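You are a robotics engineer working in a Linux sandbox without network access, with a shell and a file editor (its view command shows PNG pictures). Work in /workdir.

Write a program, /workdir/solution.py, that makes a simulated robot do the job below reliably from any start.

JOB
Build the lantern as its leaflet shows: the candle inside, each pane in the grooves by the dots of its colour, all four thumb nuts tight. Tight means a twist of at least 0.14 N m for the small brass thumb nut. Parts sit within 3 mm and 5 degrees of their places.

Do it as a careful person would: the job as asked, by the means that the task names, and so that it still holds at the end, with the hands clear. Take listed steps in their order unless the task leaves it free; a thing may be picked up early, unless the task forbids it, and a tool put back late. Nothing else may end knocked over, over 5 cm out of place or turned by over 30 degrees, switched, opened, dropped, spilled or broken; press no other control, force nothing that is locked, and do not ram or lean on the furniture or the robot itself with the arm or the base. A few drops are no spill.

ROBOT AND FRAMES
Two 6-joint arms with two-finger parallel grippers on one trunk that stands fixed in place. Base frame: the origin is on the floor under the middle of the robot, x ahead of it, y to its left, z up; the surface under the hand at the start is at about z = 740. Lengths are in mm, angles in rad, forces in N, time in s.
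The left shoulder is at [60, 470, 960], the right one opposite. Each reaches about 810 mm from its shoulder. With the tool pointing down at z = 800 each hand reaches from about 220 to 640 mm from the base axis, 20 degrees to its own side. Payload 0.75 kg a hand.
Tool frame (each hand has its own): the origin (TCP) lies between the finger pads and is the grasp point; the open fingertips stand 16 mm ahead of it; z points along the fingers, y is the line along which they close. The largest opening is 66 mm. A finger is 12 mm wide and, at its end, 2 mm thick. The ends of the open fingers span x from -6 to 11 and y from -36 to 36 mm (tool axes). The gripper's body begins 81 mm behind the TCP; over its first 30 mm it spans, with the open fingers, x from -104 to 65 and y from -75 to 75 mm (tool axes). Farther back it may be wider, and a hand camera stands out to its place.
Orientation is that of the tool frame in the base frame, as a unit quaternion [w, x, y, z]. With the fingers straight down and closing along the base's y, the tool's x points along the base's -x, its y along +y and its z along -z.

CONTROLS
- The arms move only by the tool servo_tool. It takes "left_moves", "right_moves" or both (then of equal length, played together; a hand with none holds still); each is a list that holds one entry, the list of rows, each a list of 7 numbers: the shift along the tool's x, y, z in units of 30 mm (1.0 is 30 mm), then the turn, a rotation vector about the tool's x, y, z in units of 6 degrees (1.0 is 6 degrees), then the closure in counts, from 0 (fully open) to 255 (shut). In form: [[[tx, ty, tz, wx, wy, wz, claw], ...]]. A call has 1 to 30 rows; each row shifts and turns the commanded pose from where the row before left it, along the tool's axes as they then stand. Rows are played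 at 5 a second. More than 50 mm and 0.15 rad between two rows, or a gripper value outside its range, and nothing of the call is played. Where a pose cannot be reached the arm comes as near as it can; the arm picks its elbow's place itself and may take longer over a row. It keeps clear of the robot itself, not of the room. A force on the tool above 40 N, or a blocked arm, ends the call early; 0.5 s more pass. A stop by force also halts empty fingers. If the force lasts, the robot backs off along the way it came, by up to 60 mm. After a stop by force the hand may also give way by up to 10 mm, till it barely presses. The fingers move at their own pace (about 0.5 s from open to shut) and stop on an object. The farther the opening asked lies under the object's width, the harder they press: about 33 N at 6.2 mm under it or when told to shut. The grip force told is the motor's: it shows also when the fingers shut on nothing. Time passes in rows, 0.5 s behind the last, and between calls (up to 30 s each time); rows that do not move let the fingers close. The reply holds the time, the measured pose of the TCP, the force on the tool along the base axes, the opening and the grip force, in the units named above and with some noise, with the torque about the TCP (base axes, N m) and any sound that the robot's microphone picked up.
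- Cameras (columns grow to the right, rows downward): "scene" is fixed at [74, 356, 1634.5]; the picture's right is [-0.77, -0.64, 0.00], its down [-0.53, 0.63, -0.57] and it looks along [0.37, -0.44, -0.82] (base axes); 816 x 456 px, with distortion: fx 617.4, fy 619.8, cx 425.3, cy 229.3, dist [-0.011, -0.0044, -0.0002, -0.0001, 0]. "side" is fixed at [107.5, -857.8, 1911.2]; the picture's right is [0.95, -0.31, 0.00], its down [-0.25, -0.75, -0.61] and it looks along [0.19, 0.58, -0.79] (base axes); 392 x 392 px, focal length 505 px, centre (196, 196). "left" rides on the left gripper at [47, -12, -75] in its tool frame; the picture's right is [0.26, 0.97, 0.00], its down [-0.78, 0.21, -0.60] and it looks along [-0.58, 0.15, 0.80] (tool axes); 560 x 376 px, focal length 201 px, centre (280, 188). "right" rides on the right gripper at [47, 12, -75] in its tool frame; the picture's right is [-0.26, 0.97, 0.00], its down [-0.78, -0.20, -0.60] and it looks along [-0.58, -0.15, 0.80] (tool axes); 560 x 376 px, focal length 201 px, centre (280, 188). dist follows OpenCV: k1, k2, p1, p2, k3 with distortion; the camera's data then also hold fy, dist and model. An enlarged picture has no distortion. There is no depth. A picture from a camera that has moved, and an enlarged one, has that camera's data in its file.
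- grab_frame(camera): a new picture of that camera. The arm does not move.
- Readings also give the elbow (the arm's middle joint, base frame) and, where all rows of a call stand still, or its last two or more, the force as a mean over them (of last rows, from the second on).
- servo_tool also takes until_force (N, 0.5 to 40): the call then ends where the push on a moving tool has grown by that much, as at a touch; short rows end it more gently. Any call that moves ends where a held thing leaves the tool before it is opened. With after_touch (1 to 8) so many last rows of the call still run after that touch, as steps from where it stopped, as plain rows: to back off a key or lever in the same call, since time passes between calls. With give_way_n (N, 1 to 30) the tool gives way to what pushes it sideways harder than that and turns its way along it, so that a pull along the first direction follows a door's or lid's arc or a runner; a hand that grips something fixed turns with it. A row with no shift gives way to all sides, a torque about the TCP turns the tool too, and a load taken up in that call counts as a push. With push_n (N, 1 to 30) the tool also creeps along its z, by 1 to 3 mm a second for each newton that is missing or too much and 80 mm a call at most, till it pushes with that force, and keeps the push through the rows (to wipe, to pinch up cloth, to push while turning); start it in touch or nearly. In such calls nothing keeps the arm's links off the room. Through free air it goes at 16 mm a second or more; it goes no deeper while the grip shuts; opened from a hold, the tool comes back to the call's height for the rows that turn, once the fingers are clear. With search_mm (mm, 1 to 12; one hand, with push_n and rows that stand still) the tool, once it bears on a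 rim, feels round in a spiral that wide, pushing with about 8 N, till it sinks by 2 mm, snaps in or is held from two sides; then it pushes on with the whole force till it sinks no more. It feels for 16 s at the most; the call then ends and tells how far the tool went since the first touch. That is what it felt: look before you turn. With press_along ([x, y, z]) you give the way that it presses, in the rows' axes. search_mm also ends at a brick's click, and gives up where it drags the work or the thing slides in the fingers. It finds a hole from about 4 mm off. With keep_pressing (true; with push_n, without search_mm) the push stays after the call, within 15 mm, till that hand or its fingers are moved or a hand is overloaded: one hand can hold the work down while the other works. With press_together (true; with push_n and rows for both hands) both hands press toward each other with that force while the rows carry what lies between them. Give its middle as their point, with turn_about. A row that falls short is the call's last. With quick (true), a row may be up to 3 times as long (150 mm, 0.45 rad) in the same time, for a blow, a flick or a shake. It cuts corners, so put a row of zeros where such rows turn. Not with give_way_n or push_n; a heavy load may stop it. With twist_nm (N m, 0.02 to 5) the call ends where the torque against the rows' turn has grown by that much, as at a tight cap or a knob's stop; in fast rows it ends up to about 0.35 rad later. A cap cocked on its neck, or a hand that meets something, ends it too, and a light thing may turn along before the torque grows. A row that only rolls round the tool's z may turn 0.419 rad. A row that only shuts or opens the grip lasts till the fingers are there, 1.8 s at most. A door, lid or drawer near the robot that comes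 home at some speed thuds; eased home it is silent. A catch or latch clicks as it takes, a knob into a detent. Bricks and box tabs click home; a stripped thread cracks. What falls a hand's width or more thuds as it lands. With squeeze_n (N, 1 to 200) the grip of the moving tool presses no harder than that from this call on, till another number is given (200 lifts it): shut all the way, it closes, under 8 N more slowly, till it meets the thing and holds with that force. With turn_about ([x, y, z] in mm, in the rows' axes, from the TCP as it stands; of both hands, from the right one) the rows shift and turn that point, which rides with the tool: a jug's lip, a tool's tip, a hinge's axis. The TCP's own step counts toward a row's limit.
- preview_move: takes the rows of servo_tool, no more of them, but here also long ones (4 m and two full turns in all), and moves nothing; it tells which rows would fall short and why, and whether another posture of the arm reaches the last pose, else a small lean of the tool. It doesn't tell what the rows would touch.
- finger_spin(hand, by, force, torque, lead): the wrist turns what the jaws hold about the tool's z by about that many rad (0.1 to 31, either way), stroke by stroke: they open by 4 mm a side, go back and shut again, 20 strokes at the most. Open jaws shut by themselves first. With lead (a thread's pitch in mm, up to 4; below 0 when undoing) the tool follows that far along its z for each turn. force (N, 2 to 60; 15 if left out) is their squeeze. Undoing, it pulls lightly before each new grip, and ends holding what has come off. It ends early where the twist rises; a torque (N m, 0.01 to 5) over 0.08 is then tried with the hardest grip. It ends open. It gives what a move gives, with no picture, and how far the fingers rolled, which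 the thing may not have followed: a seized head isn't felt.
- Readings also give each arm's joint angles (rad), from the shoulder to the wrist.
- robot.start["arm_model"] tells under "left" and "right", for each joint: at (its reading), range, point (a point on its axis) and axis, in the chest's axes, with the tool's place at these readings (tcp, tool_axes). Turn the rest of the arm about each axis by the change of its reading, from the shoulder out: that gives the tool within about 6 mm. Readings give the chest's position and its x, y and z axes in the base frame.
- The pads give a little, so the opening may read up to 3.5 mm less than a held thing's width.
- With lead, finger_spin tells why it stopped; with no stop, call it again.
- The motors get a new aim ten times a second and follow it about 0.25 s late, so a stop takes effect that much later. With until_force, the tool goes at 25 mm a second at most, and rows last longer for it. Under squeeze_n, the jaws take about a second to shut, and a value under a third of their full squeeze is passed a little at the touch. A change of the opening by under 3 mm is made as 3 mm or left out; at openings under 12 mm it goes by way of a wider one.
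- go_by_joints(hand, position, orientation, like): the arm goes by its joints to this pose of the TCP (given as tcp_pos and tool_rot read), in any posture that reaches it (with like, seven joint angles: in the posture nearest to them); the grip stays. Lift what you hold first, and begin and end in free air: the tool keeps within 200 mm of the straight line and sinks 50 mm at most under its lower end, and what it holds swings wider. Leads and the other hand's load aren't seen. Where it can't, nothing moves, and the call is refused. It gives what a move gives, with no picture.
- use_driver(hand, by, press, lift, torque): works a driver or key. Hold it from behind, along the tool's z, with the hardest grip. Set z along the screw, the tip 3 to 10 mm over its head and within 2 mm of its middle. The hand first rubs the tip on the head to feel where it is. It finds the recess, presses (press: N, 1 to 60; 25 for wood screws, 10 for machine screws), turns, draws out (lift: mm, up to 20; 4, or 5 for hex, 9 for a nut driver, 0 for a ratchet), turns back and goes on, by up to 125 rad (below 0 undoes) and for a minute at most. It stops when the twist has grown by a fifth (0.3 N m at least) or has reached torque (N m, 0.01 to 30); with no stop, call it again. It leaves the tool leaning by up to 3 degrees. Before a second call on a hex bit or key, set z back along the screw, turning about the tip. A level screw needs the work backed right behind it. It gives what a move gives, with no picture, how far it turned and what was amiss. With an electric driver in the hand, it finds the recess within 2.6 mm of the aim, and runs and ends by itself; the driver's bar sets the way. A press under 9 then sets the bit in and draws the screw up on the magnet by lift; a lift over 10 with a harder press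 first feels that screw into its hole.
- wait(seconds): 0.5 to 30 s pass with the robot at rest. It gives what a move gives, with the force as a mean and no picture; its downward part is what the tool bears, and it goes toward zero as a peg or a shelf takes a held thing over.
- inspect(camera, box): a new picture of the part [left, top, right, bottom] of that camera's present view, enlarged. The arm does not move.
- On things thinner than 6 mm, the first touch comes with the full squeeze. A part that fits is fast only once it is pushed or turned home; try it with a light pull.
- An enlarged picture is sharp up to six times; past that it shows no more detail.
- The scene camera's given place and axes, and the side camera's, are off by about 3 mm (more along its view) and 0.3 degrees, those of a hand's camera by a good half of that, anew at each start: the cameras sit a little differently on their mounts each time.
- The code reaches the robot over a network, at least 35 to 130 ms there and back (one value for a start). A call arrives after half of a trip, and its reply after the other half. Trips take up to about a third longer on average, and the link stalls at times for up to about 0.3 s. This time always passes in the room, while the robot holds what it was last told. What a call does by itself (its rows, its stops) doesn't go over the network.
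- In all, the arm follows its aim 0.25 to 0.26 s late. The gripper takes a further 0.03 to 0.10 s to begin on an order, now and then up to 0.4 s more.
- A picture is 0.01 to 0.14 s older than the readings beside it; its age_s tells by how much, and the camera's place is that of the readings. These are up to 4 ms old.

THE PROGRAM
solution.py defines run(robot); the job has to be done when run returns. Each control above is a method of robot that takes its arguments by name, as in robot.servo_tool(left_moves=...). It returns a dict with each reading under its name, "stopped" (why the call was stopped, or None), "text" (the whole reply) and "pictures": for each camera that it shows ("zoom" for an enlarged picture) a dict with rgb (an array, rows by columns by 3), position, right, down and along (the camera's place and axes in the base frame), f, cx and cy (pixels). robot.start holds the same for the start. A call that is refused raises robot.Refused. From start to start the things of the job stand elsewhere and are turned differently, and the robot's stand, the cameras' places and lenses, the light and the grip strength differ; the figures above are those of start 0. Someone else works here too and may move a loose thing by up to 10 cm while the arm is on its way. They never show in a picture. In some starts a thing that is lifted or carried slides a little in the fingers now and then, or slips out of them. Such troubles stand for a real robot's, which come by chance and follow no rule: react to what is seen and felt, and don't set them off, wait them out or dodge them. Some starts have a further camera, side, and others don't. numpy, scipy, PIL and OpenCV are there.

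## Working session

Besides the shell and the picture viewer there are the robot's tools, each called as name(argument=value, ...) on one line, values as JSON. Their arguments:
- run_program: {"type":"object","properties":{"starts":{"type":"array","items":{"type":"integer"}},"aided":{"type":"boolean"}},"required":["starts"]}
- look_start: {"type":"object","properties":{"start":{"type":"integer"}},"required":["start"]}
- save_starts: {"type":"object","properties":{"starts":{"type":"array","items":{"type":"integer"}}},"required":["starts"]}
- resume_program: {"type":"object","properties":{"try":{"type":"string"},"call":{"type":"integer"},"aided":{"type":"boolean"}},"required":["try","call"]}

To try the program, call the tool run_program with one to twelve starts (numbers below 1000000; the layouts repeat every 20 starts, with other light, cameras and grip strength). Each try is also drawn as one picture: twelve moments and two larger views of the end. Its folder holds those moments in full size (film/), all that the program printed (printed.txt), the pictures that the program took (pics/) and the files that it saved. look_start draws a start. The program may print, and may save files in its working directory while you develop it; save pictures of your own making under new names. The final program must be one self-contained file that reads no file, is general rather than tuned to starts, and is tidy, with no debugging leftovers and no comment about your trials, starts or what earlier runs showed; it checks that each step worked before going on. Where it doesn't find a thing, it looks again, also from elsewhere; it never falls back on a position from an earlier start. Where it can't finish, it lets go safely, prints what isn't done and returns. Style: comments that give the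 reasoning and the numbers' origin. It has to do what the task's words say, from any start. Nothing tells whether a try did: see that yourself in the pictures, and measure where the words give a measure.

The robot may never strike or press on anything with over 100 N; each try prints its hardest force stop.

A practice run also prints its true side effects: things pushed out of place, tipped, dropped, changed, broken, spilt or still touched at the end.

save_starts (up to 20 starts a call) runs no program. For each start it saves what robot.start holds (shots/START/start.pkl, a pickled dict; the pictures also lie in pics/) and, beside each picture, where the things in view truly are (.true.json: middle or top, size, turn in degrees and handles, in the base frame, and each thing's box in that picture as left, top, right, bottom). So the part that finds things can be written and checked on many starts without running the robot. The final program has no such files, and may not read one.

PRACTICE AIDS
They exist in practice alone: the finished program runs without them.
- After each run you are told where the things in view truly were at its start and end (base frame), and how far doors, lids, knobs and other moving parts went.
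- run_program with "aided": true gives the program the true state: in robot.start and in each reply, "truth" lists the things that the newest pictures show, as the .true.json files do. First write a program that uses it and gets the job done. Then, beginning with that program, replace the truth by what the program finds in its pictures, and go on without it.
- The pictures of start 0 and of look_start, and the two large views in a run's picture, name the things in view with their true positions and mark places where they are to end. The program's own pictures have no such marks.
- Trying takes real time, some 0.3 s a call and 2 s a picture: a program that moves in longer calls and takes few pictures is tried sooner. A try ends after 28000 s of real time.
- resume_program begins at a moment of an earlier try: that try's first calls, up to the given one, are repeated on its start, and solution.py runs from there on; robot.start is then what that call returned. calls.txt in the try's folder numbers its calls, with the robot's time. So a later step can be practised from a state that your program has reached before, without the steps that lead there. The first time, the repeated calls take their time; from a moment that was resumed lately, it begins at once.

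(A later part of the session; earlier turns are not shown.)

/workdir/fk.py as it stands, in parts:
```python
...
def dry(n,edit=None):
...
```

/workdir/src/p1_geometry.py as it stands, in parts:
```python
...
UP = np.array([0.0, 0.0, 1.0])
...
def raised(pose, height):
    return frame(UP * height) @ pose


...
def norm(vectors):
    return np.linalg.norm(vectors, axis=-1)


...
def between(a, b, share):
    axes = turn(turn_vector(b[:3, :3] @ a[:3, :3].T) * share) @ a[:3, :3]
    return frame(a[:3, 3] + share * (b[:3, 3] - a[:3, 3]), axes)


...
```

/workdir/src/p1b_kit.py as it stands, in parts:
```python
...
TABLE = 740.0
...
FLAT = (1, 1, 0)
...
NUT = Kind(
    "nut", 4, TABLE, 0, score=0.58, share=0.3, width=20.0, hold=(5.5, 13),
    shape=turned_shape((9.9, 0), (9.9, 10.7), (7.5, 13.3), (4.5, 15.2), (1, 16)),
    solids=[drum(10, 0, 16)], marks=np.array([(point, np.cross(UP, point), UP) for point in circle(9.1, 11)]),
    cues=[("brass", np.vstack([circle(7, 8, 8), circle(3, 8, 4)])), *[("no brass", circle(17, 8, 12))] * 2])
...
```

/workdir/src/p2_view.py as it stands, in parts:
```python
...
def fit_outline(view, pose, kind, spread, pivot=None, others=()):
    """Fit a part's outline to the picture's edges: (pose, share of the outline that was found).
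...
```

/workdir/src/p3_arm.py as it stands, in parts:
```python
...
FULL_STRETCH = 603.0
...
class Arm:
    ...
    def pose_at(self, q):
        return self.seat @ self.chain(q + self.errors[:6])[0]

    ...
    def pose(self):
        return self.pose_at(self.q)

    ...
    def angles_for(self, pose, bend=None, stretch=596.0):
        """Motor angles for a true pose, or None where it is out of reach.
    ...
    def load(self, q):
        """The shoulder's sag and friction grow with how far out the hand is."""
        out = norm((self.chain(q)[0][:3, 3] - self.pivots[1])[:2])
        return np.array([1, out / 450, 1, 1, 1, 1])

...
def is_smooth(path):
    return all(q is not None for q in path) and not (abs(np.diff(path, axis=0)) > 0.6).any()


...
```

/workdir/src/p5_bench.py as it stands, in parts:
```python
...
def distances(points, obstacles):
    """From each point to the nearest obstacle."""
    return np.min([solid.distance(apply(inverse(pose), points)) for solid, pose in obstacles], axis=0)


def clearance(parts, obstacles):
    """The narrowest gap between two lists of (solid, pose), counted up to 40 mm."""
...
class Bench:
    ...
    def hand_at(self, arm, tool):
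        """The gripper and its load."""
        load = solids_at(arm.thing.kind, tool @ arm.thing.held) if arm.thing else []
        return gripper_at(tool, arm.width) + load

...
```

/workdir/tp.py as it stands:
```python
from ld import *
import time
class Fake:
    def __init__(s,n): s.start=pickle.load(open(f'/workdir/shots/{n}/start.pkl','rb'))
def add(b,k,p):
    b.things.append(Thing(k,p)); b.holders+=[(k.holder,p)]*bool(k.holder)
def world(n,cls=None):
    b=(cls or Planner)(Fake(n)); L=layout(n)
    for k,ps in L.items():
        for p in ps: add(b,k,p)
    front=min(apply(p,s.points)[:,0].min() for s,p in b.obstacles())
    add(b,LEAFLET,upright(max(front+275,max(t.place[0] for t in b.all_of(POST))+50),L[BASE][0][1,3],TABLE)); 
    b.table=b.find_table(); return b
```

View /workdir/v/a.png

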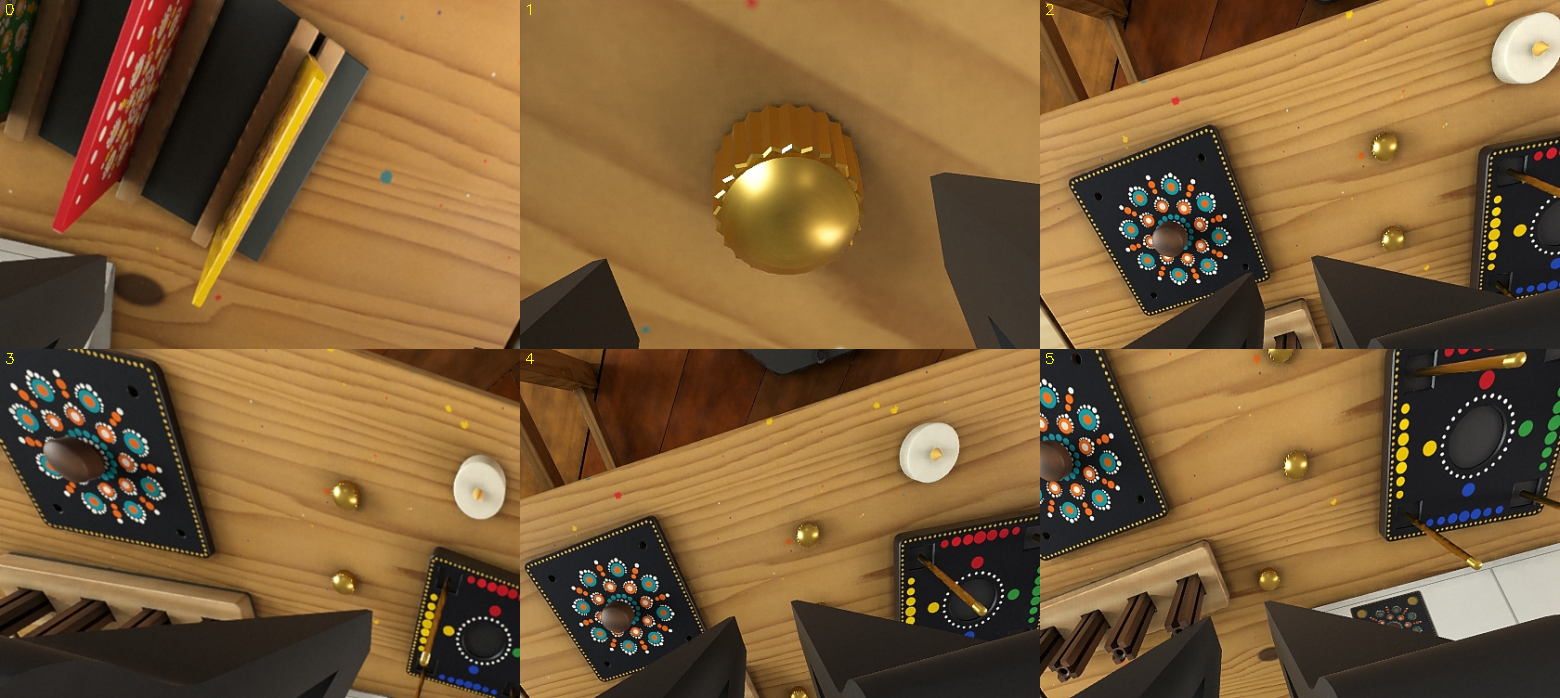

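```bash
cd /workdir && cat src/p1b_kit.py | sed -n 60,152p; cat runs/03[6-9]_*/note.txt runs/04*_*/note.txt | grep "look_again nut" | sed -E 's/.*\[([0-9.]+)\]$/\1/' | sort -n | awk '{a[int($1*20)]++} END{for(k=0;k<21;k++) if(a[k]) print k/20, a[k]}'; for s in 041_start52 041_start57 036_start69; do grep "survey \[" runs/$s/note.txt | python3 -c "
import sys,re
for l in sys.stdin: print(re.findall(r\"'nut', (-?\d+), (-?\d+)\",l))"; done
```

```text
    return Solid(np.vstack([circle(radius * 1.04, z, 12) for z in (bottom, top)]))


@dataclass(eq=False)
class Kind:
    """A kind of part. It is measured by its painted dots if it has them, else by its outline."""
    name: str
    count: int
    level: float            # height of its frame's origin as it is laid out
    period: float           # the turn after which it looks the same; 0 if it is round
    shape: np.ndarray       # points whose hull is its outline
    solids: list            # what the hands keep clear of
    cues: list              # colours, each with points of the part that show it
    score: float = 0.22     # least score of its cues, and least share of its outline that must show:
    share: float = 0.5      # each lies between what true parts and chance patterns reach
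    width: float = 0.0      # where it is gripped
    hold: tuple = (0, 0)    # the height of the gripped point, and how far ahead of the TCP that lies
    holder: Solid = None    # the piece of holder that it stands in
    dots: np.ndarray = None
    marks: np.ndarray = None


def pane_kind(colour):
    return Kind(
        f"{colour} pane", 1, TABLE + 6, np.pi, width=3.0, hold=(93, 0),
        shape=np.vstack([corners((-41, -1.5, 2.5), (41, 1.5, 100.5)),
                         corners((-39.5, -1.2, 0), (39.5, 1.2, PANE_HEIGHT))]),
        solids=[block(41, 1.5, 0, PANE_HEIGHT)], holder=block(50, 25, -6, 20),
        cues=[(colour, [(x, 0, 100) for x in range(-38, 39, 19)]),
              (colour, [(x, 0, z) for x in (-37, 37) for z in (50, 70, 88)]),
              ("no " + colour, [(x, 0, 110) for x in range(-44, 45, 22)] + [(-47, 0, 100), (47, 0, 100)])])


PANES = {colour: pane_kind(colour) for colour in SIDE_COLOURS}
# The frames of the base and the roof lie in their painted faces, all others at the part's foot.
BASE = Kind(
    "base", 1, BASE_TOP, 2 * np.pi, width=5.0, hold=(45, 4), dots=BASE_DOTS,
    shape=corners((-66, -66, -22), (66, 66, 0)),
    solids=[block(66, 66, -22, 0)] + [block(2.5, 2.5, 0, ROD_TOP - BASE_TOP, rod) for rod in RODS],
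    cues=[*zip(SIDE_COLOURS, SIDE_DOTS * FLAT), ("black", four_ways([(10, 10, 0), (38, 22, 0)]))])
ROOF = Kind(
    "roof", 1, TABLE + ROOF_PLATE, np.pi / 2, score=0.12, width=24.0, hold=(8, 12), dots=ROOF_DOTS,
    shape=corners((-66, -66, -ROOF_PLATE), (66, 66, 0)),
    solids=[block(66, 66, -ROOF_PLATE, 0), drum(12, 0, 28)],
    cues=[("teal", np.vstack([TEAL_DOTS * 0.88, TEAL_DOTS * 1.12]) * FLAT),
          ("black", four_ways([(56, 56, 0), (56, 38, 0), (38, 56, 0)]))])
POST = Kind(
    "post", 4, TABLE + 6, np.pi / 2, share=0.6, width=18.0, hold=(78, 0), marks=post_marks(),
    shape=np.vstack([corners((-9, -9, 2.5), (9, 9, 105.5)), corners((-8.3, -8.3, 0), (8.3, 8.3, POST_LENGTH))]),
    solids=[block(9, 9, 0, POST_LENGTH)], holder=block(33, 33, -6, 20),
    cues=[("brown", four_ways([(6, 6, 106)])), ("brown", four_ways([(6, 6, 26), (6, 6, 66)])),
          ("no brown", four_ways([(15, 9, 112), (15, -9, 112)])), ("no brown", four_ways([(17, 12, 21), (17, -12, 21)]))])
NUT = Kind(
    "nut", 4, TABLE, 0, score=0.58, share=0.3, width=20.0, hold=(5.5, 13),
    shape=turned_shape((9.9, 0), (9.9, 10.7), (7.5, 13.3), (4.5, 15.2), (1, 16)),
    solids=[drum(10, 0, 16)], marks=np.array([(point, np.cross(UP, point), UP) for point in circle(9.1, 11)]),
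    cues=[("brass", np.vstack([circle(7, 8, 8), circle(3, 8, 4)])), *[("no brass", circle(17, 8, 12))] * 2])
CANDLE = Kind(
    "candle", 1, TABLE, 0, score=0.55, share=0.38, width=38.0, hold=(13, 12),
    shape=turned_shape((19, 0), (19, 23.3), (18.3, 24)),
    solids=[drum(19, 0, 23), block(4, 4, 23, 42)],
    cues=[("white", circle(15, 22, 12)), *[("no white", circle(31, 14, 12))] * 2])
# Of the leaflet only the foot's line is looked for. The sheet leans back by over 25 degrees.
LEAFLET = Kind(
    "leaflet", 1, TABLE, 2 * np.pi, score=0.55, shape=None,
    solids=[Solid(np.vstack([corners((0, -350, 0), (200, 350, 0)), corners((130, -350, 280), (200, 350, 280))]))],
    cues=[("white", [(2, y, 5) for y in range(-120, 121, 20)]),
          ("no white", [(-5, y, 0) for y in range(-120, 121, 20)]),
          ("white", [(x, y, 2.5 * x) for x in (15, 30) for y in (-100, 0, 100)])])
KINDS = [ROOF, *PANES.values(), POST, CANDLE, NUT, LEAFLET]     # what is looked for beside the base


# ----------------------------------------------------------------------------
# The gripper, in the tool's frame, as seen by the other hand's camera
# ----------------------------------------------------------------------------

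FINGER = Solid(np.vstack([corners((-6, 0, 16), (9, 2, 16)), corners((-29, 3, -45), (29, 29, -45)),
                          corners((-22, 3, -73), (22, 29, -73))]))
PALM = [Solid(corners(low, high)) for low, high in (
    ((-25, -78, -97), (25, 78, -73)),       # rail
    ((20, -26, -93), (66, 26, -70)),        # camera
    ((-120, -32, -140), (30, 32, -96)),     # motor and rear bracket
    ((-45, -45, -240), (45, 45, -140)))]    # wrist
HAND_POINTS = np.vstack([solid.points for solid in PALM] + [FINGER.points + (0, 26, 0), FINGER.points - (0, 55, 0)])
# The plate that the arms stand on, and their feet, as preview_move reports them.
TRUNK = [block(180, 650, 700, 836), block(167, 110, 836, 900, (0, 470, 0)), block(167, 110, 836, 900, (0, -470, 0))]
MIRRORED = np.diag([1.0, -1, 1, 1])


def fingers_at(tool, opening):
    return [(FINGER, tool @ side @ frame((0, opening / 2, 0))) for side in (np.eye(4), MIRRORED)]


0.35 7
0.4 1
0.5 6
0.55 23
0.6 89
0.65 120
0.7 76
0.75 48
0.8 3
[('283', '-215'), ('319', '-277'), ('345', '-143'), ('398', '-219')]
[('283', '-215'), ('467', '-124'), ('348', '-299'), ('295', '53')]
[('399', '-13'), ('381', '-111'), ('395', '-194'), ('524', '-121')]
[('399', '-13'), ('381', '-111'), ('395', '-194'), ('470', '-121')]
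[('437', '-72'), ('319', '-233'), ('335', '120'), ('322', '-268')]
[('336', '-172'), ('424', '-217'), ('351', '-119'), ('394', '40')]
[('412', '-251'), ('285', '53'), ('394', '40'), ('354', '-127')]
```

```bash
cd /workdir && cat > t4.py <<'E'
import pickle,glob,numpy as np
rows=[]
for f in sorted(glob.glob('runs/036_*/log.pkl')+glob.glob('runs/041_*/log.pkl')):
    try: D=pickle.load(open(f,'rb'))
    except Exception as e: print(f,e); continue
    out=[]
    for l in D['log']:
        if 'survey' in l['tag']:
            for n,p,s,pv,r in l.get('fits',[]):
                if n=='nut':
                    cam=l['view']['camera'][:3,3]
                    out.append(f"{r[1]:.2f}@{np.linalg.norm(cam-r[0][:3,3]):.0f}({r[0][0,3]:.0f},{r[0][1,3]:.0f})")
    print(f[5:16],' '.join(out))
E
python t4.py
```

```text
036_start60 0.41@391(328,-310) 0.34@374(298,-207) 0.46@387(352,-210) 0.55@424(425,-315) 0.47@300(424,-314) 0.44@298(327,-311) 0.47@299(352,-209) 0.40@299(298,-207)
036_start61 0.41@384(295,-258) 0.55@409(372,-253) 0.45@389(319,-181) 0.37@298(294,-258) 0.38@300(372,-253) 0.40@299(319,-181) 0.45@391(461,-185) 0.42@300(461,-185) 0.54@399(400,-226) 0.42@298(400,-226)
036_start62 0.44@386(357,-126) 0.42@377(310,-120) 0.41@379(325,-30) 0.40@298(357,-127) 0.44@298(310,-121) 0.38@299(325,-29) 0.50@386(488,-65) 0.52@300(488,-65)
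036_start63 0.41@375(325,-31) 0.40@406(381,-215) 0.42@386(393,-76) 0.43@299(381,-216) 0.48@299(393,-76) 0.45@299(325,-31) 0.46@391(515,-120) 0.56@302(515,-120)
036_start64 0.48@396(378,34) 0.38@372(347,-88) 0.50@399(467,-75) 0.45@299(347,-88) 0.46@299(467,-75) 0.42@305(378,34) 0.51@394(544,-128) 0.49@310(544,-128)
036_start65 0.45@384(369,-285) 0.58@419(478,-226) 0.41@298(369,-286) 0.39@299(478,-226) 0.59@403(570,-264) 0.46@386(525,-228) 0.44@303(570,-264) 0.44@294(525,-228)
036_start66 0.47@404(313,-294) 0.45@380(299,-169) 0.61@417(400,-226) 0.46@298(313,-294) 0.48@299(400,-226) 0.50@299(299,-169) 0.42@387(469,-177) 0.48@300(470,-177) 0.42@387(333,-233) 0.45@299(334,-233)
036_start67 0.34@381(357,-73) 0.54@393(442,-147) 0.60@412(492,-169) 0.51@299(491,-168) 0.48@298(441,-147) 0.42@298(356,-74) 0.49@389(550,-168) 0.53@303(549,-168)
036_start68 0.43@377(399,-112) 0.47@382(401,-174) 0.56@400(473,-114) 0.40@297(401,-174) 0.52@298(473,-114) 0.48@298(399,-112) 0.60@398(562,-156) 0.50@306(562,-156)
036_start69 0.38@380(336,-172) 0.47@398(425,-217) 0.50@396(352,-118) 0.38@299(424,-217) 0.44@299(336,-172) 0.37@299(351,-119) 0.53@390(395,41) 0.51@300(394,40) 0.38@372(354,-127) 0.42@299(354,-127)
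036_start73 0.48@393(399,-136) 0.57@404(441,-57) 0.43@379(341,-20) 0.45@301(399,-136) 0.47@300(441,-57) 0.46@299(341,-20) 0.55@408(555,-86) 0.55@313(555,-85)
036_start74 0.42@386(417,-201) 0.45@382(375,-71) 0.40@380(404,-137) 0.57@403(479,-135) 0.45@299(417,-201) 0.42@299(404,-137) 0.46@299(479,-135) 0.48@298(375,-72)
041_start36 0.50@389(421,-334) 0.52@404(463,-291) 0.39@298(420,-334) 0.45@299(463,-291) 0.48@381(523,-347) 0.37@299(523,-348) 0.53@416(584,-168) 0.50@308(585,-168)
041_start48 0.46@379(399,-112) 0.43@383(401,-173) 0.53@402(473,-114) 0.50@300(401,-174) 0.47@300(473,-114) 0.49@299(399,-112) 0.55@397(562,-156) 0.58@307(563,-155) 0.30@381(334,562) 0.31@298(332,562) 0.37@374(391,-350) 0.45@300(391,-350)
041_start51 0.36@383(297,-395) 0.50@391(315,-186) 0.53@386(371,-269) 0.55@428(484,-285) 0.43@301(297,-396) 0.39@300(483,-285) 0.48@299(371,-269) 0.48@299(315,-186)
041_start52 0.40@373(284,-216) 0.45@372(319,-276) 0.49@389(345,-143) 0.48@386(399,-219) 0.38@299(319,-277) 0.46@298(398,-219) 0.38@301(283,-215) 0.52@298(345,-143) 0.37@370(294,53) 0.36@297(295,53)
041_start55 0.57@402(246,56) 0.50@381(269,-55) 0.55@396(325,-80) 0.46@395(317,-136) 0.42@296(316,-135) 0.47@300(325,-80) 0.51@297(269,-55) 0.41@298(246,55)
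041_start57 0.49@399(399,-13) 0.50@374(380,-111) 0.49@377(394,-193) 0.59@417(523,-121) 0.39@299(395,-194) 0.42@306(524,-121) 0.49@300(381,-111) 0.39@302(399,-13) 0.43@372(470,-121) 0.44@302(470,-121) 0.49@378(322,-269) 0.48@298(322,-268)
041_start58 0.36@374(297,-71) 0.39@385(367,-78) 0.37@384(337,-179) 0.64@428(484,-89) 0.45@295(337,-180) 0.47@300(484,-89) 0.45@301(367,-78) 0.42@299(297,-71) 0.30@419(442,74) 0.37@377(442,75) 0.44@299(443,75)
041_start59 0.48@402(332,-198) 0.60@420(405,-77) 0.47@389(323,-130) 0.44@297(332,-198) 0.47@298(323,-130) 0.47@298(404,-77) 0.51@393(432,-181) 0.51@301(432,-181)
```

```bash
cd /workdir && sed -n '/^def fit_outline/,/^def [a-z_]*(.*$/p' src/p2_view.py; cat > t4.py <<'E'
from ld import *
import dataclasses,json
for f in sorted(glob.glob('shots/*/pics/*.true.json')):
    for t in json.load(open(f)) if isinstance(json.load(open(f)),list) else json.load(open(f)).get('things',[]):
        if 'large' in t['name'] and 'nut' in t['name']: print(f,t['centre'],t['size'])
BIG=dataclasses.replace(NUT,shape=NUT.shape*1.22,marks=NUT.marks*np.array([1.22,1,1])[:,None])
for run in ('041_start48','041_start52','041_start58','036_start69','036_start61','041_start36'):
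    D=load(run); out=[]
    for l in D['log']:
        if 'survey' in l['tag'] or l['tag']=='23nut':
            for n,p,s,pv,r in l.get('fits',[]):
                if n=='nut':
                    a=fit_outline(l['v'],p,NUT,s)[1]; b=fit_outline(l['v'],p,BIG,s)[1]
                    out.append(f"{a:.2f}/{b:.2f}@{norm(l['v'].camera[:3,3]-p[:3,3]):.0f}"+('*' if p[1,3]>400 else ''))
    print(run,' '.join(out))
E
python t4.py
```

```text
def fit_outline(view, pose, kind, spread, pivot=None, others=()):
    """Fit a part's outline to the picture's edges: (pose, share of the outline that was found).

    spread tells how far the pose may be off, as shifts and turns in the axes
    of the pivot, which is the part's own frame if left out. A random search
    that narrows in three rounds comes first, then least squares.
    """
    pivot = pose if pivot is None else pivot
    held, spread, maps = inverse(pivot) @ pose, np.maximum(spread, 1e-6), edge_maps(view)
    scale, chance = view.scale_at(apply(pose, kind.shape.mean(axis=0))), np.random.default_rng(0)
    best = np.zeros((1, 6))
    for count, wide, blur in ((8000, 1, 0.8), (3000, 0.25, 0.45), (2000, 0.08, 0.25)):
        points, normals = outline(view, nudged(pivot, best[0]) @ held, kind, others)
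        if len(points) < 25:
            return pose, 0.0
        soft = np.array([cv2.GaussianBlur(m / (m + 1), (0, 0), max(blur * scale, 0.7)) for m in maps])
        soft[:, [0, -1]] = soft[:, :, [0, -1]] = 0
        steps = best[np.arange(count) % len(best)] + chance.normal(size=(count, 6)) * spread * wide
        moved = apply(held, points) @ Rotation.from_rotvec(steps[:, 3:]).inv().as_matrix() + steps[:, None, :3]
        pixels = np.clip(view.project(apply(pivot, moved)).round(), 0, view.size - 1).astype(int)
        score = soft[direction_of(normals), pixels[..., 1], pixels[..., 0]].mean(axis=1)
        best = steps[np.argsort(-score * (1 - 0.01 * norm(steps / spread) ** 2))[:40]]
    step = best[0]
    for reach in (0.8, 0.5, 0.3):
        points, normals = outline(view, nudged(pivot, step) @ held, kind, others)
        if len(points) < 25:
            return pose, 0.0
        pixels = view.project(apply(nudged(pivot, step) @ held, points))
        offsets = np.linspace(-1, 1, 21) * max(reach * scale, 2)
        across = pixels[:, None] + normals[:, None] * offsets[:, None]
        layers = np.broadcast_to(direction_of(normals)[:, None], across.shape[:2])
        profile = ndimage.map_coordinates(maps, [layers, across[..., 1], across[..., 0]], order=1)
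        top = profile.argmax(axis=1)
        strength = profile.max(axis=1) * (top % 20 > 0)
        edges, weight = pixels + normals * offsets[top, None], np.sqrt(strength / (strength + 1))

        def misses(trial):
            off = ((view.project(apply(nudged(pivot, trial) @ held, points)) - edges) * normals).sum(axis=1)
            return np.r_[off * weight, trial / spread]

        fit = least_squares(misses, step, loss="soft_l1", x_scale=spread)
        step = fit.x
    found = (abs(fit.fun[:-6]) < max(0.25 * scale, 1) * weight) & (strength > 0.4)
    return nudged(pivot, step) @ held, found.mean()


041_start48 0.46/0.27@379 0.43/0.31@384 0.53/0.23@402 0.50/0.24@300 0.47/0.21@300 0.49/0.21@299 0.55/0.26@397 0.58/0.25@307 0.30/0.46@380* 0.31/0.58@298* 0.37/0.21@374 0.45/0.19@300 0.36/0.62@136*
041_start52 0.40/0.23@373 0.45/0.25@373 0.49/0.23@390 0.48/0.28@386 0.38/0.23@299 0.46/0.19@299 0.38/0.25@301 0.52/0.22@298 0.37/0.17@370 0.36/0.26@297
041_start58 0.36/0.22@374 0.39/0.30@385 0.37/0.22@383 0.64/0.24@428 0.45/0.17@295 0.47/0.25@300 0.45/0.25@301 0.42/0.23@299 0.30/0.22@417 0.37/0.28@376 0.44/0.26@299
036_start69 0.38/0.20@381 0.47/0.20@399 0.50/0.20@394 0.38/0.21@299 0.44/0.17@299 0.37/0.22@300 0.53/0.25@390 0.51/0.22@300 0.38/0.19@373 0.42/0.18@300
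036_start61 0.41/0.22@385 0.55/0.22@409 0.45/0.18@390 0.37/0.22@299 0.38/0.28@300 0.40/0.21@299 0.45/0.19@392 0.42/0.25@300 0.54/0.32@400 0.42/0.20@299
041_start36 0.50/0.25@390 0.52/0.26@404 0.39/0.22@298 0.45/0.22@299 0.48/0.20@381 0.37/0.20@300 0.53/0.19@415 0.50/0.21@308
```

```bash
cd /workdir && cat > t4.py <<'E'
from fk import *
R=[]
_route=Bench.route
def route(s,arm,goal,bend):
    p=_route(s,arm,goal,bend)
    if p and arm.thing and arm.thing.kind is NUT:
        h=max((arm.pose_at(q)@arm.thing.held)[2,3] for q in p)-TABLE
        end=(goal@arm.thing.held)[2,3]-TABLE
        # straight alternative
        obstacles=s.obstacles(); best=None
        for top in np.arange(min(arm.pose[2,3],goal[2,3]),1160,20):
            a,b=(raised(P,max(top-P[2,3],0)) for P in (arm.pose,goal))
            path=[arm.angles_for(between(a,b,k),bend,FULL_STRETCH) for k in np.linspace(0,1,15)]
            if is_smooth(path) and min(clearance(s.hand_at(arm,arm.pose_at(q)),obstacles) for q in path)>15:
                best=max((P@arm.thing.held)[2,3] for P in (a,b))-TABLE; break
        off=max(distances((arm.pose_at(q)@arm.thing.held)[:3,3]*FLAT+UP*(TABLE-50),s.table) for q in p)
        R.append((round(h),best and round(best),round(off),'F' if end<60 else 'L'))
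    return p
Bench.route=route
for n in map(int,sys.argv[1:]):
    R.clear(); dry(n); print('   ',[r for r in R],flush=True)
E
(python t4.py 0 1 2 3 4 5 6 7 8 9 > o1.txt 2>&1 &) ; timeout 570 python t4.py 10 11 12 13 14 15 16 17 18 19 > o2.txt 2>&1; sleep 5; cat o1.txt o2.txt | cut -c1-330
```

```text
0 ok tows 1 over -28 ferries 3 sim 724 cpu 27 {}
    [(61, 60, -43, 'F'), (197, 180, -49, 'L'), (164, 160, -43, 'L'), (160, 160, -49, 'L'), (60, 60, -43, 'F'), (172, 160, -43, 'L')]
1 ok tows 1 over -2 ferries 3 sim 728 cpu 24 {}
    [(81, 80, -49, 'F'), (60, None, -35, 'F'), (166, 160, -49, 'L'), (190, 160, -10, 'L'), (164, 160, -49, 'L'), (160, None, -22, 'L')]
2 ok tows 1 over -2 ferries 5 sim 791 cpu 28 {}
    [(160, 140, -11, 'F'), (60, 60, -49, 'F'), (40, 40, -49, 'F'), (66, 40, -29, 'F'), (202, 180, -29, 'L'), (182, 160, -49, 'L'), (180, 180, -26, 'L'), (180, 160, -49, 'L')]
3 ok tows 1 over 3 ferries 5 sim 772 cpu 32 {'yellow pane': (2, 'r', [333.0, -142.0, 855.0]), 'red pane': (2, 'r', [292.0, -88.0, 855.0])}
    [(91, 140, -20, 'F'), (40, 40, -49, 'F'), (62, 60, -47, 'F'), (191, None, -49, 'L'), (187, 180, -17, 'L'), (181, 160, -49, 'L'), (60, 60, -36, 'F'), (186, 160, -23, 'L')]
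4 ok tows 1 over 43 ferries 12 sim 962 cpu 115 {}
    [(40, 40, -49, 'F'), (60, 60, -10, 'F'), (124, 120, -40, 'F'), (160, None, -49, 'F'), (68, 100, -39, 'F'), (170, 180, -39, 'L'), (60, 60, -42, 'F'), (180, 180, -39, 'F'), (185, 180, 23, 'L'), (61, 60, -42, 'F'), (180, 180, -39, 'F'), (163, 160, -39, 'L'), (62, 60, -42, 'F'), (180, 180, -39, 'F'), (161, 160, 24, 'L')]
5 ok tows 1 over 2 ferries 2 sim 706 cpu 20 {}
    [(40, None, -38, 'F'), (159, 180, -39, 'L'), (185, 180, -19, 'L'), (161, 160, -49, 'L'), (187, 180, -10, 'L')]
6 ok tows 1 over -22 ferries 4 sim 749 cpu 27 {}
    [(85, 60, -49, 'F'), (62, 60, -32, 'F'), (40, 40, -42, 'F'), (210, 180, -42, 'L'), (160, 160, -37, 'L'), (163, 160, -49, 'L'), (165, 160, -46, 'L')]
7 ok tows 1 over -4 ferries 6 sim 812 cpu 21 {}
    [(101, 60, -14, 'F'), (105, 80, -14, 'F'), (160, 160, -21, 'F'), (82, 80, -23, 'F'), (186, 180, -14, 'L'), (186, 160, -14, 'L'), (186, 160, -21, 'L'), (200, None, -37, 'F'), (183, 160, -37, 'L')]
8 ok tows 1 over 20 ferries 11 sim 954 cpu 53 {}
    [(180, 160, -31, 'F'), (172, 100, -26, 'F'), (80, 80, -46, 'F'), (160, 100, -42, 'F'), (140, 160, -42, 'F'), (164, None, -26, 'F'), (172, 180, -40, 'L'), (199, 180, -40, 'F'), (159, 160, -40, 'L'), (220, None, -40, 'F'), (185, 160, -3, 'L'), (84, 80, -42, 'F'), (192, 180, -28, 'L')]
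9 ok tows 2 over -3 ferries 5 sim 799 cpu 56 {}
    [(80, 80, -49, 'F'), (121, 120, -49, 'F'), (80, 80, -28, 'F'), (187, 160, -49, 'L'), (190, 180, -27, 'L'), (60, 60, -40, 'F'), (190, 160, -40, 'L'), (101, 100, -44, 'F'), (192, None, -28, 'L')]
10 ok tows 1 over 3 ferries 8 sim 889 cpu 40 {}
    [(161, 160, -39, 'F'), (120, 100, -39, 'F'), (180, 160, -30, 'F'), (40, 40, -39, 'F'), (166, 180, -39, 'L'), (220, 180, -39, 'F'), (160, 160, -39, 'L'), (189, 180, -39, 'F'), (189, 160, -18, 'L'), (80, 80, -39, 'F'), (193, 180, -31, 'L')]
11 ok tows 1 over -23 ferries 4 sim 755 cpu 28 {}
    [(82, 80, -39, 'F'), (83, 80, -45, 'F'), (206, 180, -39, 'L'), (190, 180, -49, 'L'), (40, None, -35, 'F'), (164, 160, -39, 'L'), (60, 60, -39, 'F'), (160, 160, -39, 'L')]
12 ok tows 1 over -44 ferries 4 sim 749 cpu 28 {}
    [(81, None, -49, 'F'), (83, 80, -17, 'F'), (195, 180, -49, 'L'), (197, 160, -17, 'L'), (187, 160, -46, 'L'), (80, 80, -10, 'F'), (188, 160, -48, 'L')]
13 ok tows 1 over 6 ferries 11 sim 975 cpu 79 {}
    [(180, 160, -26, 'F'), (40, 40, -49, 'F'), (164, 160, -19, 'F'), (82, 80, -42, 'F'), (180, 160, -42, 'F'), (180, None, -42, 'F'), (202, 160, -42, 'F'), (195, 180, -42, 'L'), (220, 180, -26, 'F'), (192, 160, -42, 'L'), (81, 80, -42, 'F'), (188, 160, -20, 'L'), (82, 80, -42, 'F'), (190, None, -41, 'L')]
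14 ok tows 3 over 24 ferries 8 sim 921 cpu 43 {}
    [(80, 80, -23, 'F'), (200, 160, -32, 'F'), (180, 100, -16, 'F'), (162, 160, -10, 'F'), (181, 160, -24, 'L'), (220, 200, -39, 'F'), (183, 160, -40, 'L'), (220, 200, -32, 'F'), (183, 180, 4, 'L'), (200, 180, -16, 'F'), (160, 160, 0, 'L')]
15 ok tows 1 over 14 ferries 8 sim 889 cpu 48 {'tow': (3, 'l', [255.0, 123.0, 760.0]), 'yellow pane': (2, 'r', [277.0, -1.0, 855.0])}
    [(150, 120, -33, 'F'), (140, 120, -26, 'F'), (175, 160, -38, 'F'), (180, 160, -38, 'F'), (159, 160, -26, 'L'), (60, 60, -38, 'F'), (197, 160, -7, 'L'), (86, 80, -38, 'F'), (159, 160, -49, 'L'), (168, 160, -38, 'F'), (194, None, -19, 'L')]
16 ok tows 1 over 23 ferries 5 sim 815 cpu 24 {}
    [(39, 40, -49, 'F'), (120, 120, -40, 'F'), (141, 140, -11, 'F'), (186, 180, -45, 'L'), (181, 160, -42, 'L'), (180, 180, 2, 'L'), (102, 100, -45, 'F'), (160, 160, -9, 'L')]
17 ok tows 1 over 5 ferries 9 sim 877 cpu 39 {}
    [(84, 80, -28, 'F'), (100, 80, -28, 'F'), (81, 80, -44, 'F'), (40, 40, -49, 'F'), (180, 180, -41, 'F'), (197, 180, -41, 'L'), (200, None, -28, 'F'), (190, 180, -28, 'L'), (60, 60, -28, 'F'), (187, 160, -41, 'L'), (180, 180, -41, 'F'), (183, 160, -16, 'L')]
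18 ok tows 1 over 1 ferries 8 sim 855 cpu 67 {}
    [(148, 120, -49, 'F'), (83, 80, -39, 'F'), (60, 60, -33, 'F'), (107, 80, -39, 'F'), (185, 160, -49, 'L'), (181, 180, -20, 'L'), (60, 60, -39, 'F'), (191, 160, -39, 'L'), (180, 160, -39, 'F'), (160, 180, -39, 'F'), (185, 160, -18, 'L')]
19 ok tows 1 over -2 ferries 9 sim 911 cpu 41 {}
    [(125, 120, -40, 'F'), (181, 160, -40, 'F'), (179, 160, -24, 'F'), (180, None, -36, 'F'), (203, None, -24, 'F'), (202, 180, -36, 'L'), (80, 80, -36, 'F'), (201, 160, -36, 'L'), (220, None, -36, 'F'), (189, 160, -29, 'L'), (166, 160, -36, 'F'), (188, 180, -40, 'L')]
```

```bash
cd /workdir && cat src/p1_geometry.py; sed -n 1,60p src/p1b_kit.py
```

```text
import itertools
from dataclasses import dataclass

import cv2
import numpy as np
from scipy import ndimage
from scipy.optimize import least_squares
from scipy.spatial import ConvexHull
from scipy.spatial.transform import Rotation

# ----------------------------------------------------------------------------
# Poses are 4 x 4 matrices; lengths are in mm, angles in rad unless named deg.
# ----------------------------------------------------------------------------

UP = np.array([0.0, 0.0, 1.0])
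POINTING_DOWN = np.diag([-1.0, 1.0, -1.0])


class Trouble(Exception):
    """A step did not work; the text says what was seen or felt."""


def turn(vector):
    return cv2.Rodrigues(np.asarray(vector, float))[0]


def turn_vector(matrix):
    return Rotation.from_matrix(matrix[:3, :3]).as_rotvec()


def about_z(angle):
    return turn(UP * angle)


def frame(position=(0, 0, 0), axes=None):
    pose = np.eye(4)
    pose[:3, 3] = position
    if axes is not None:
        pose[:3, :3] = axes
    return pose


def upright(x, y, z, yaw=0.0):
    return frame((x, y, z), about_z(yaw))


def inverse(pose):
    return frame(-pose[:3, 3] @ pose[:3, :3], pose[:3, :3].T)


def apply(pose, points):
    return np.asarray(points, float) @ pose[:3, :3].T + pose[:3, 3]


def nudged(pose, step):
    """The pose shifted by step[:3] and turned by step[3:], in its own axes."""
    return pose @ frame(step[:3], turn(step[3:]))


def raised(pose, height):
    return frame(UP * height) @ pose


def yaw_of(pose):
    return np.arctan2(pose[1, 0], pose[0, 0])


def lean_of(pose):
    return np.arccos(np.clip(pose[2, 2], -1, 1))


def norm(vectors):
    return np.linalg.norm(vectors, axis=-1)


def unit(vectors):
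    return vectors / np.maximum(norm(vectors), 1e-9)[..., None]


def bearing(vector):
    return np.arctan2(vector[1], vector[0])


def wrapped(angle, period=2 * np.pi):
    return (angle + period / 2) % period - period / 2


def angle_about(axis, a, b):
    """The turn about an axis that takes the direction of a to that of b."""
    return np.arctan2(axis @ np.cross(a, b), a @ b - (a @ axis) * (b @ axis))


def tool_axes(heading, tilt=0.0):
    """Fingers down, then tilted towards the heading; the camera trails."""
    return about_z(heading) @ turn((0, -tilt, 0)) @ POINTING_DOWN


def between(a, b, share):
    axes = turn(turn_vector(b[:3, :3] @ a[:3, :3].T) * share) @ a[:3, :3]
    return frame(a[:3, 3] + share * (b[:3, 3] - a[:3, 3]), axes)


def corners(low, high):
    return np.array(list(itertools.product(*zip(low, high))), float)


def circle(radius, z=0.0, count=48):
    angles = np.arange(count) * 2 * np.pi / count
    return np.c_[radius * np.cos(angles), radius * np.sin(angles), np.full(count, z)]


def turned_shape(*rings):
    """Points on a round body from its (radius, height) pairs."""
    return np.vstack([circle(radius, z, 32) for radius, z in rings])


class Solid:
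    """A convex body: the planes of its faces, and points along its edges."""

    def __init__(self, points):
        hull = ConvexHull(points)
        self.planes = np.unique(hull.equations.round(4), axis=0)
        edges = {tuple(sorted(pair)) for face in hull.simplices for pair in itertools.combinations(face, 2)}
        self.points = np.unique(np.vstack([
            np.linspace(points[a], points[b], int(norm(points[a] - points[b]) / 7) + 2)
            for a, b in edges]).round(1), axis=0)
        self.middle = self.points.mean(axis=0)
        self.radius = norm(self.points - self.middle).max()

    def distance(self, points):
        """Never more than the true distance; below zero inside."""
        return (points @ self.planes[:, :3].T + self.planes[:, 3]).max(axis=-1)

    def hides(self, eye, points, margin):
        """Which of the points lie behind or in the body, seen from the eye."""
        start = self.planes[:, :3] @ eye + self.planes[:, 3] - margin
        rate = (points - eye) @ self.planes[:, :3].T + 1e-9
        enters = np.where(rate < 0, -start / rate, 0).max(axis=1)
        leaves = np.where(rate > 0, -start / rate, 1).min(axis=1)
        return np.maximum(enters, 0) < np.minimum(leaves, 1)


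def gap_between(a, pose_a, b, pose_b):
    relative = inverse(pose_b) @ pose_a
    return min(b.distance(apply(relative, a.points)).min(),
               a.distance(apply(inverse(relative), b.points)).min())


# ----------------------------------------------------------------------------
# The kit, as measured in enlarged pictures
# ----------------------------------------------------------------------------

TABLE = 740.0
BASE_TOP = TABLE + 22
ROD_TOP = TABLE + 144
HOLDER_TOP = TABLE + 26
RODS = np.array([(47, 47, 0), (-47, 47, 0), (-47, -47, 0), (47, -47, 0)], float)
SIDE_COLOURS = ("yellow", "blue", "green", "red")   # at the base's +x, +y, -x and -y
POST_LENGTH, PANE_HEIGHT, ROOF_PLATE = 108.0, 103.0, 10.0
POCKET = 4.0            # depth of those for the posts and the candle
POST_TOP = BASE_TOP - POCKET + POST_LENGTH
ROOF_TOP = POST_TOP + ROOF_PLATE
NUT_START = 4.0         # a nut meets its thread this far over the roof, six turns from its seat
PITCH = 0.7
TIGHT = 0.14            # N m, from the job


def four_ways(points):
    """The points, and the same turned by one, two and three right angles."""
    return np.vstack([np.asarray(points, float) @ about_z(k * np.pi / 2).T for k in range(4)])


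def border_dots():
    """125 gold dots, evenly spread along a square of 126 mm with 3 mm corners."""
    straight, dots = 120, []
    quarter = straight + 1.5 * np.pi
    for k in range(125):
        side, way = divmod(k * 4 * quarter / 125, quarter)
        arc = max(way - straight, 0) / 3
        spot = (60 + 3 * np.cos(arc), min(way, straight) - 60 + 3 * np.sin(arc), 1.2)
        dots.append(about_z(side * np.pi / 2) @ spot)
    return dots


# A dot is (x, y, radius). SIDE_DOTS has the eight coloured ones of each side of the base.
SIDE_DOTS = four_ways([(35, 0, 5.2)] + [(55.5, 9.5 * k, 5 - 0.65 * abs(k))
                                        for k in range(-3, 4)]).reshape(4, 8, 3)
BASE_DOTS = np.vstack([circle(25.5, 1.5, 28), *SIDE_DOTS, border_dots()])
# The roof's teal dots count by their orange cores, as they are ringed with small dots.
TEAL_DOTS = circle(38.15, 3.2, 16)[1::2]
ROOF_DOTS = np.vstack([TEAL_DOTS, circle(36.3, 2.2, 8), circle(41.6, 3.0, 8), circle(47.05, 2.1, 8)])
FLAT = (1, 1, 0)


def post_marks():
    """Edges inside a post's outline, as (point, direction, normal of the face it is on)."""
    marks = [((9, y, z), UP, (1, 0, 0)) for y in (-1.85, 1.85) for z in np.linspace(8, 100, 16)]
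    marks += [(point, np.cross(UP, point), UP) for point in circle(2.9, POST_LENGTH - 1.3, 24)[:6]]
    return four_ways(np.reshape(marks, (-1, 3))).reshape(-1, 3, 3)


def block(x, y, bottom, top, at=(0, 0, 0)):
    """A box of the given half widths."""
    return Solid(corners((-x, -y, bottom), (x, y, top)) + at)


def drum(radius, bottom, top):
    return Solid(np.vstack([circle(radius * 1.04, z, 12) for z in (bottom, top)]))
```

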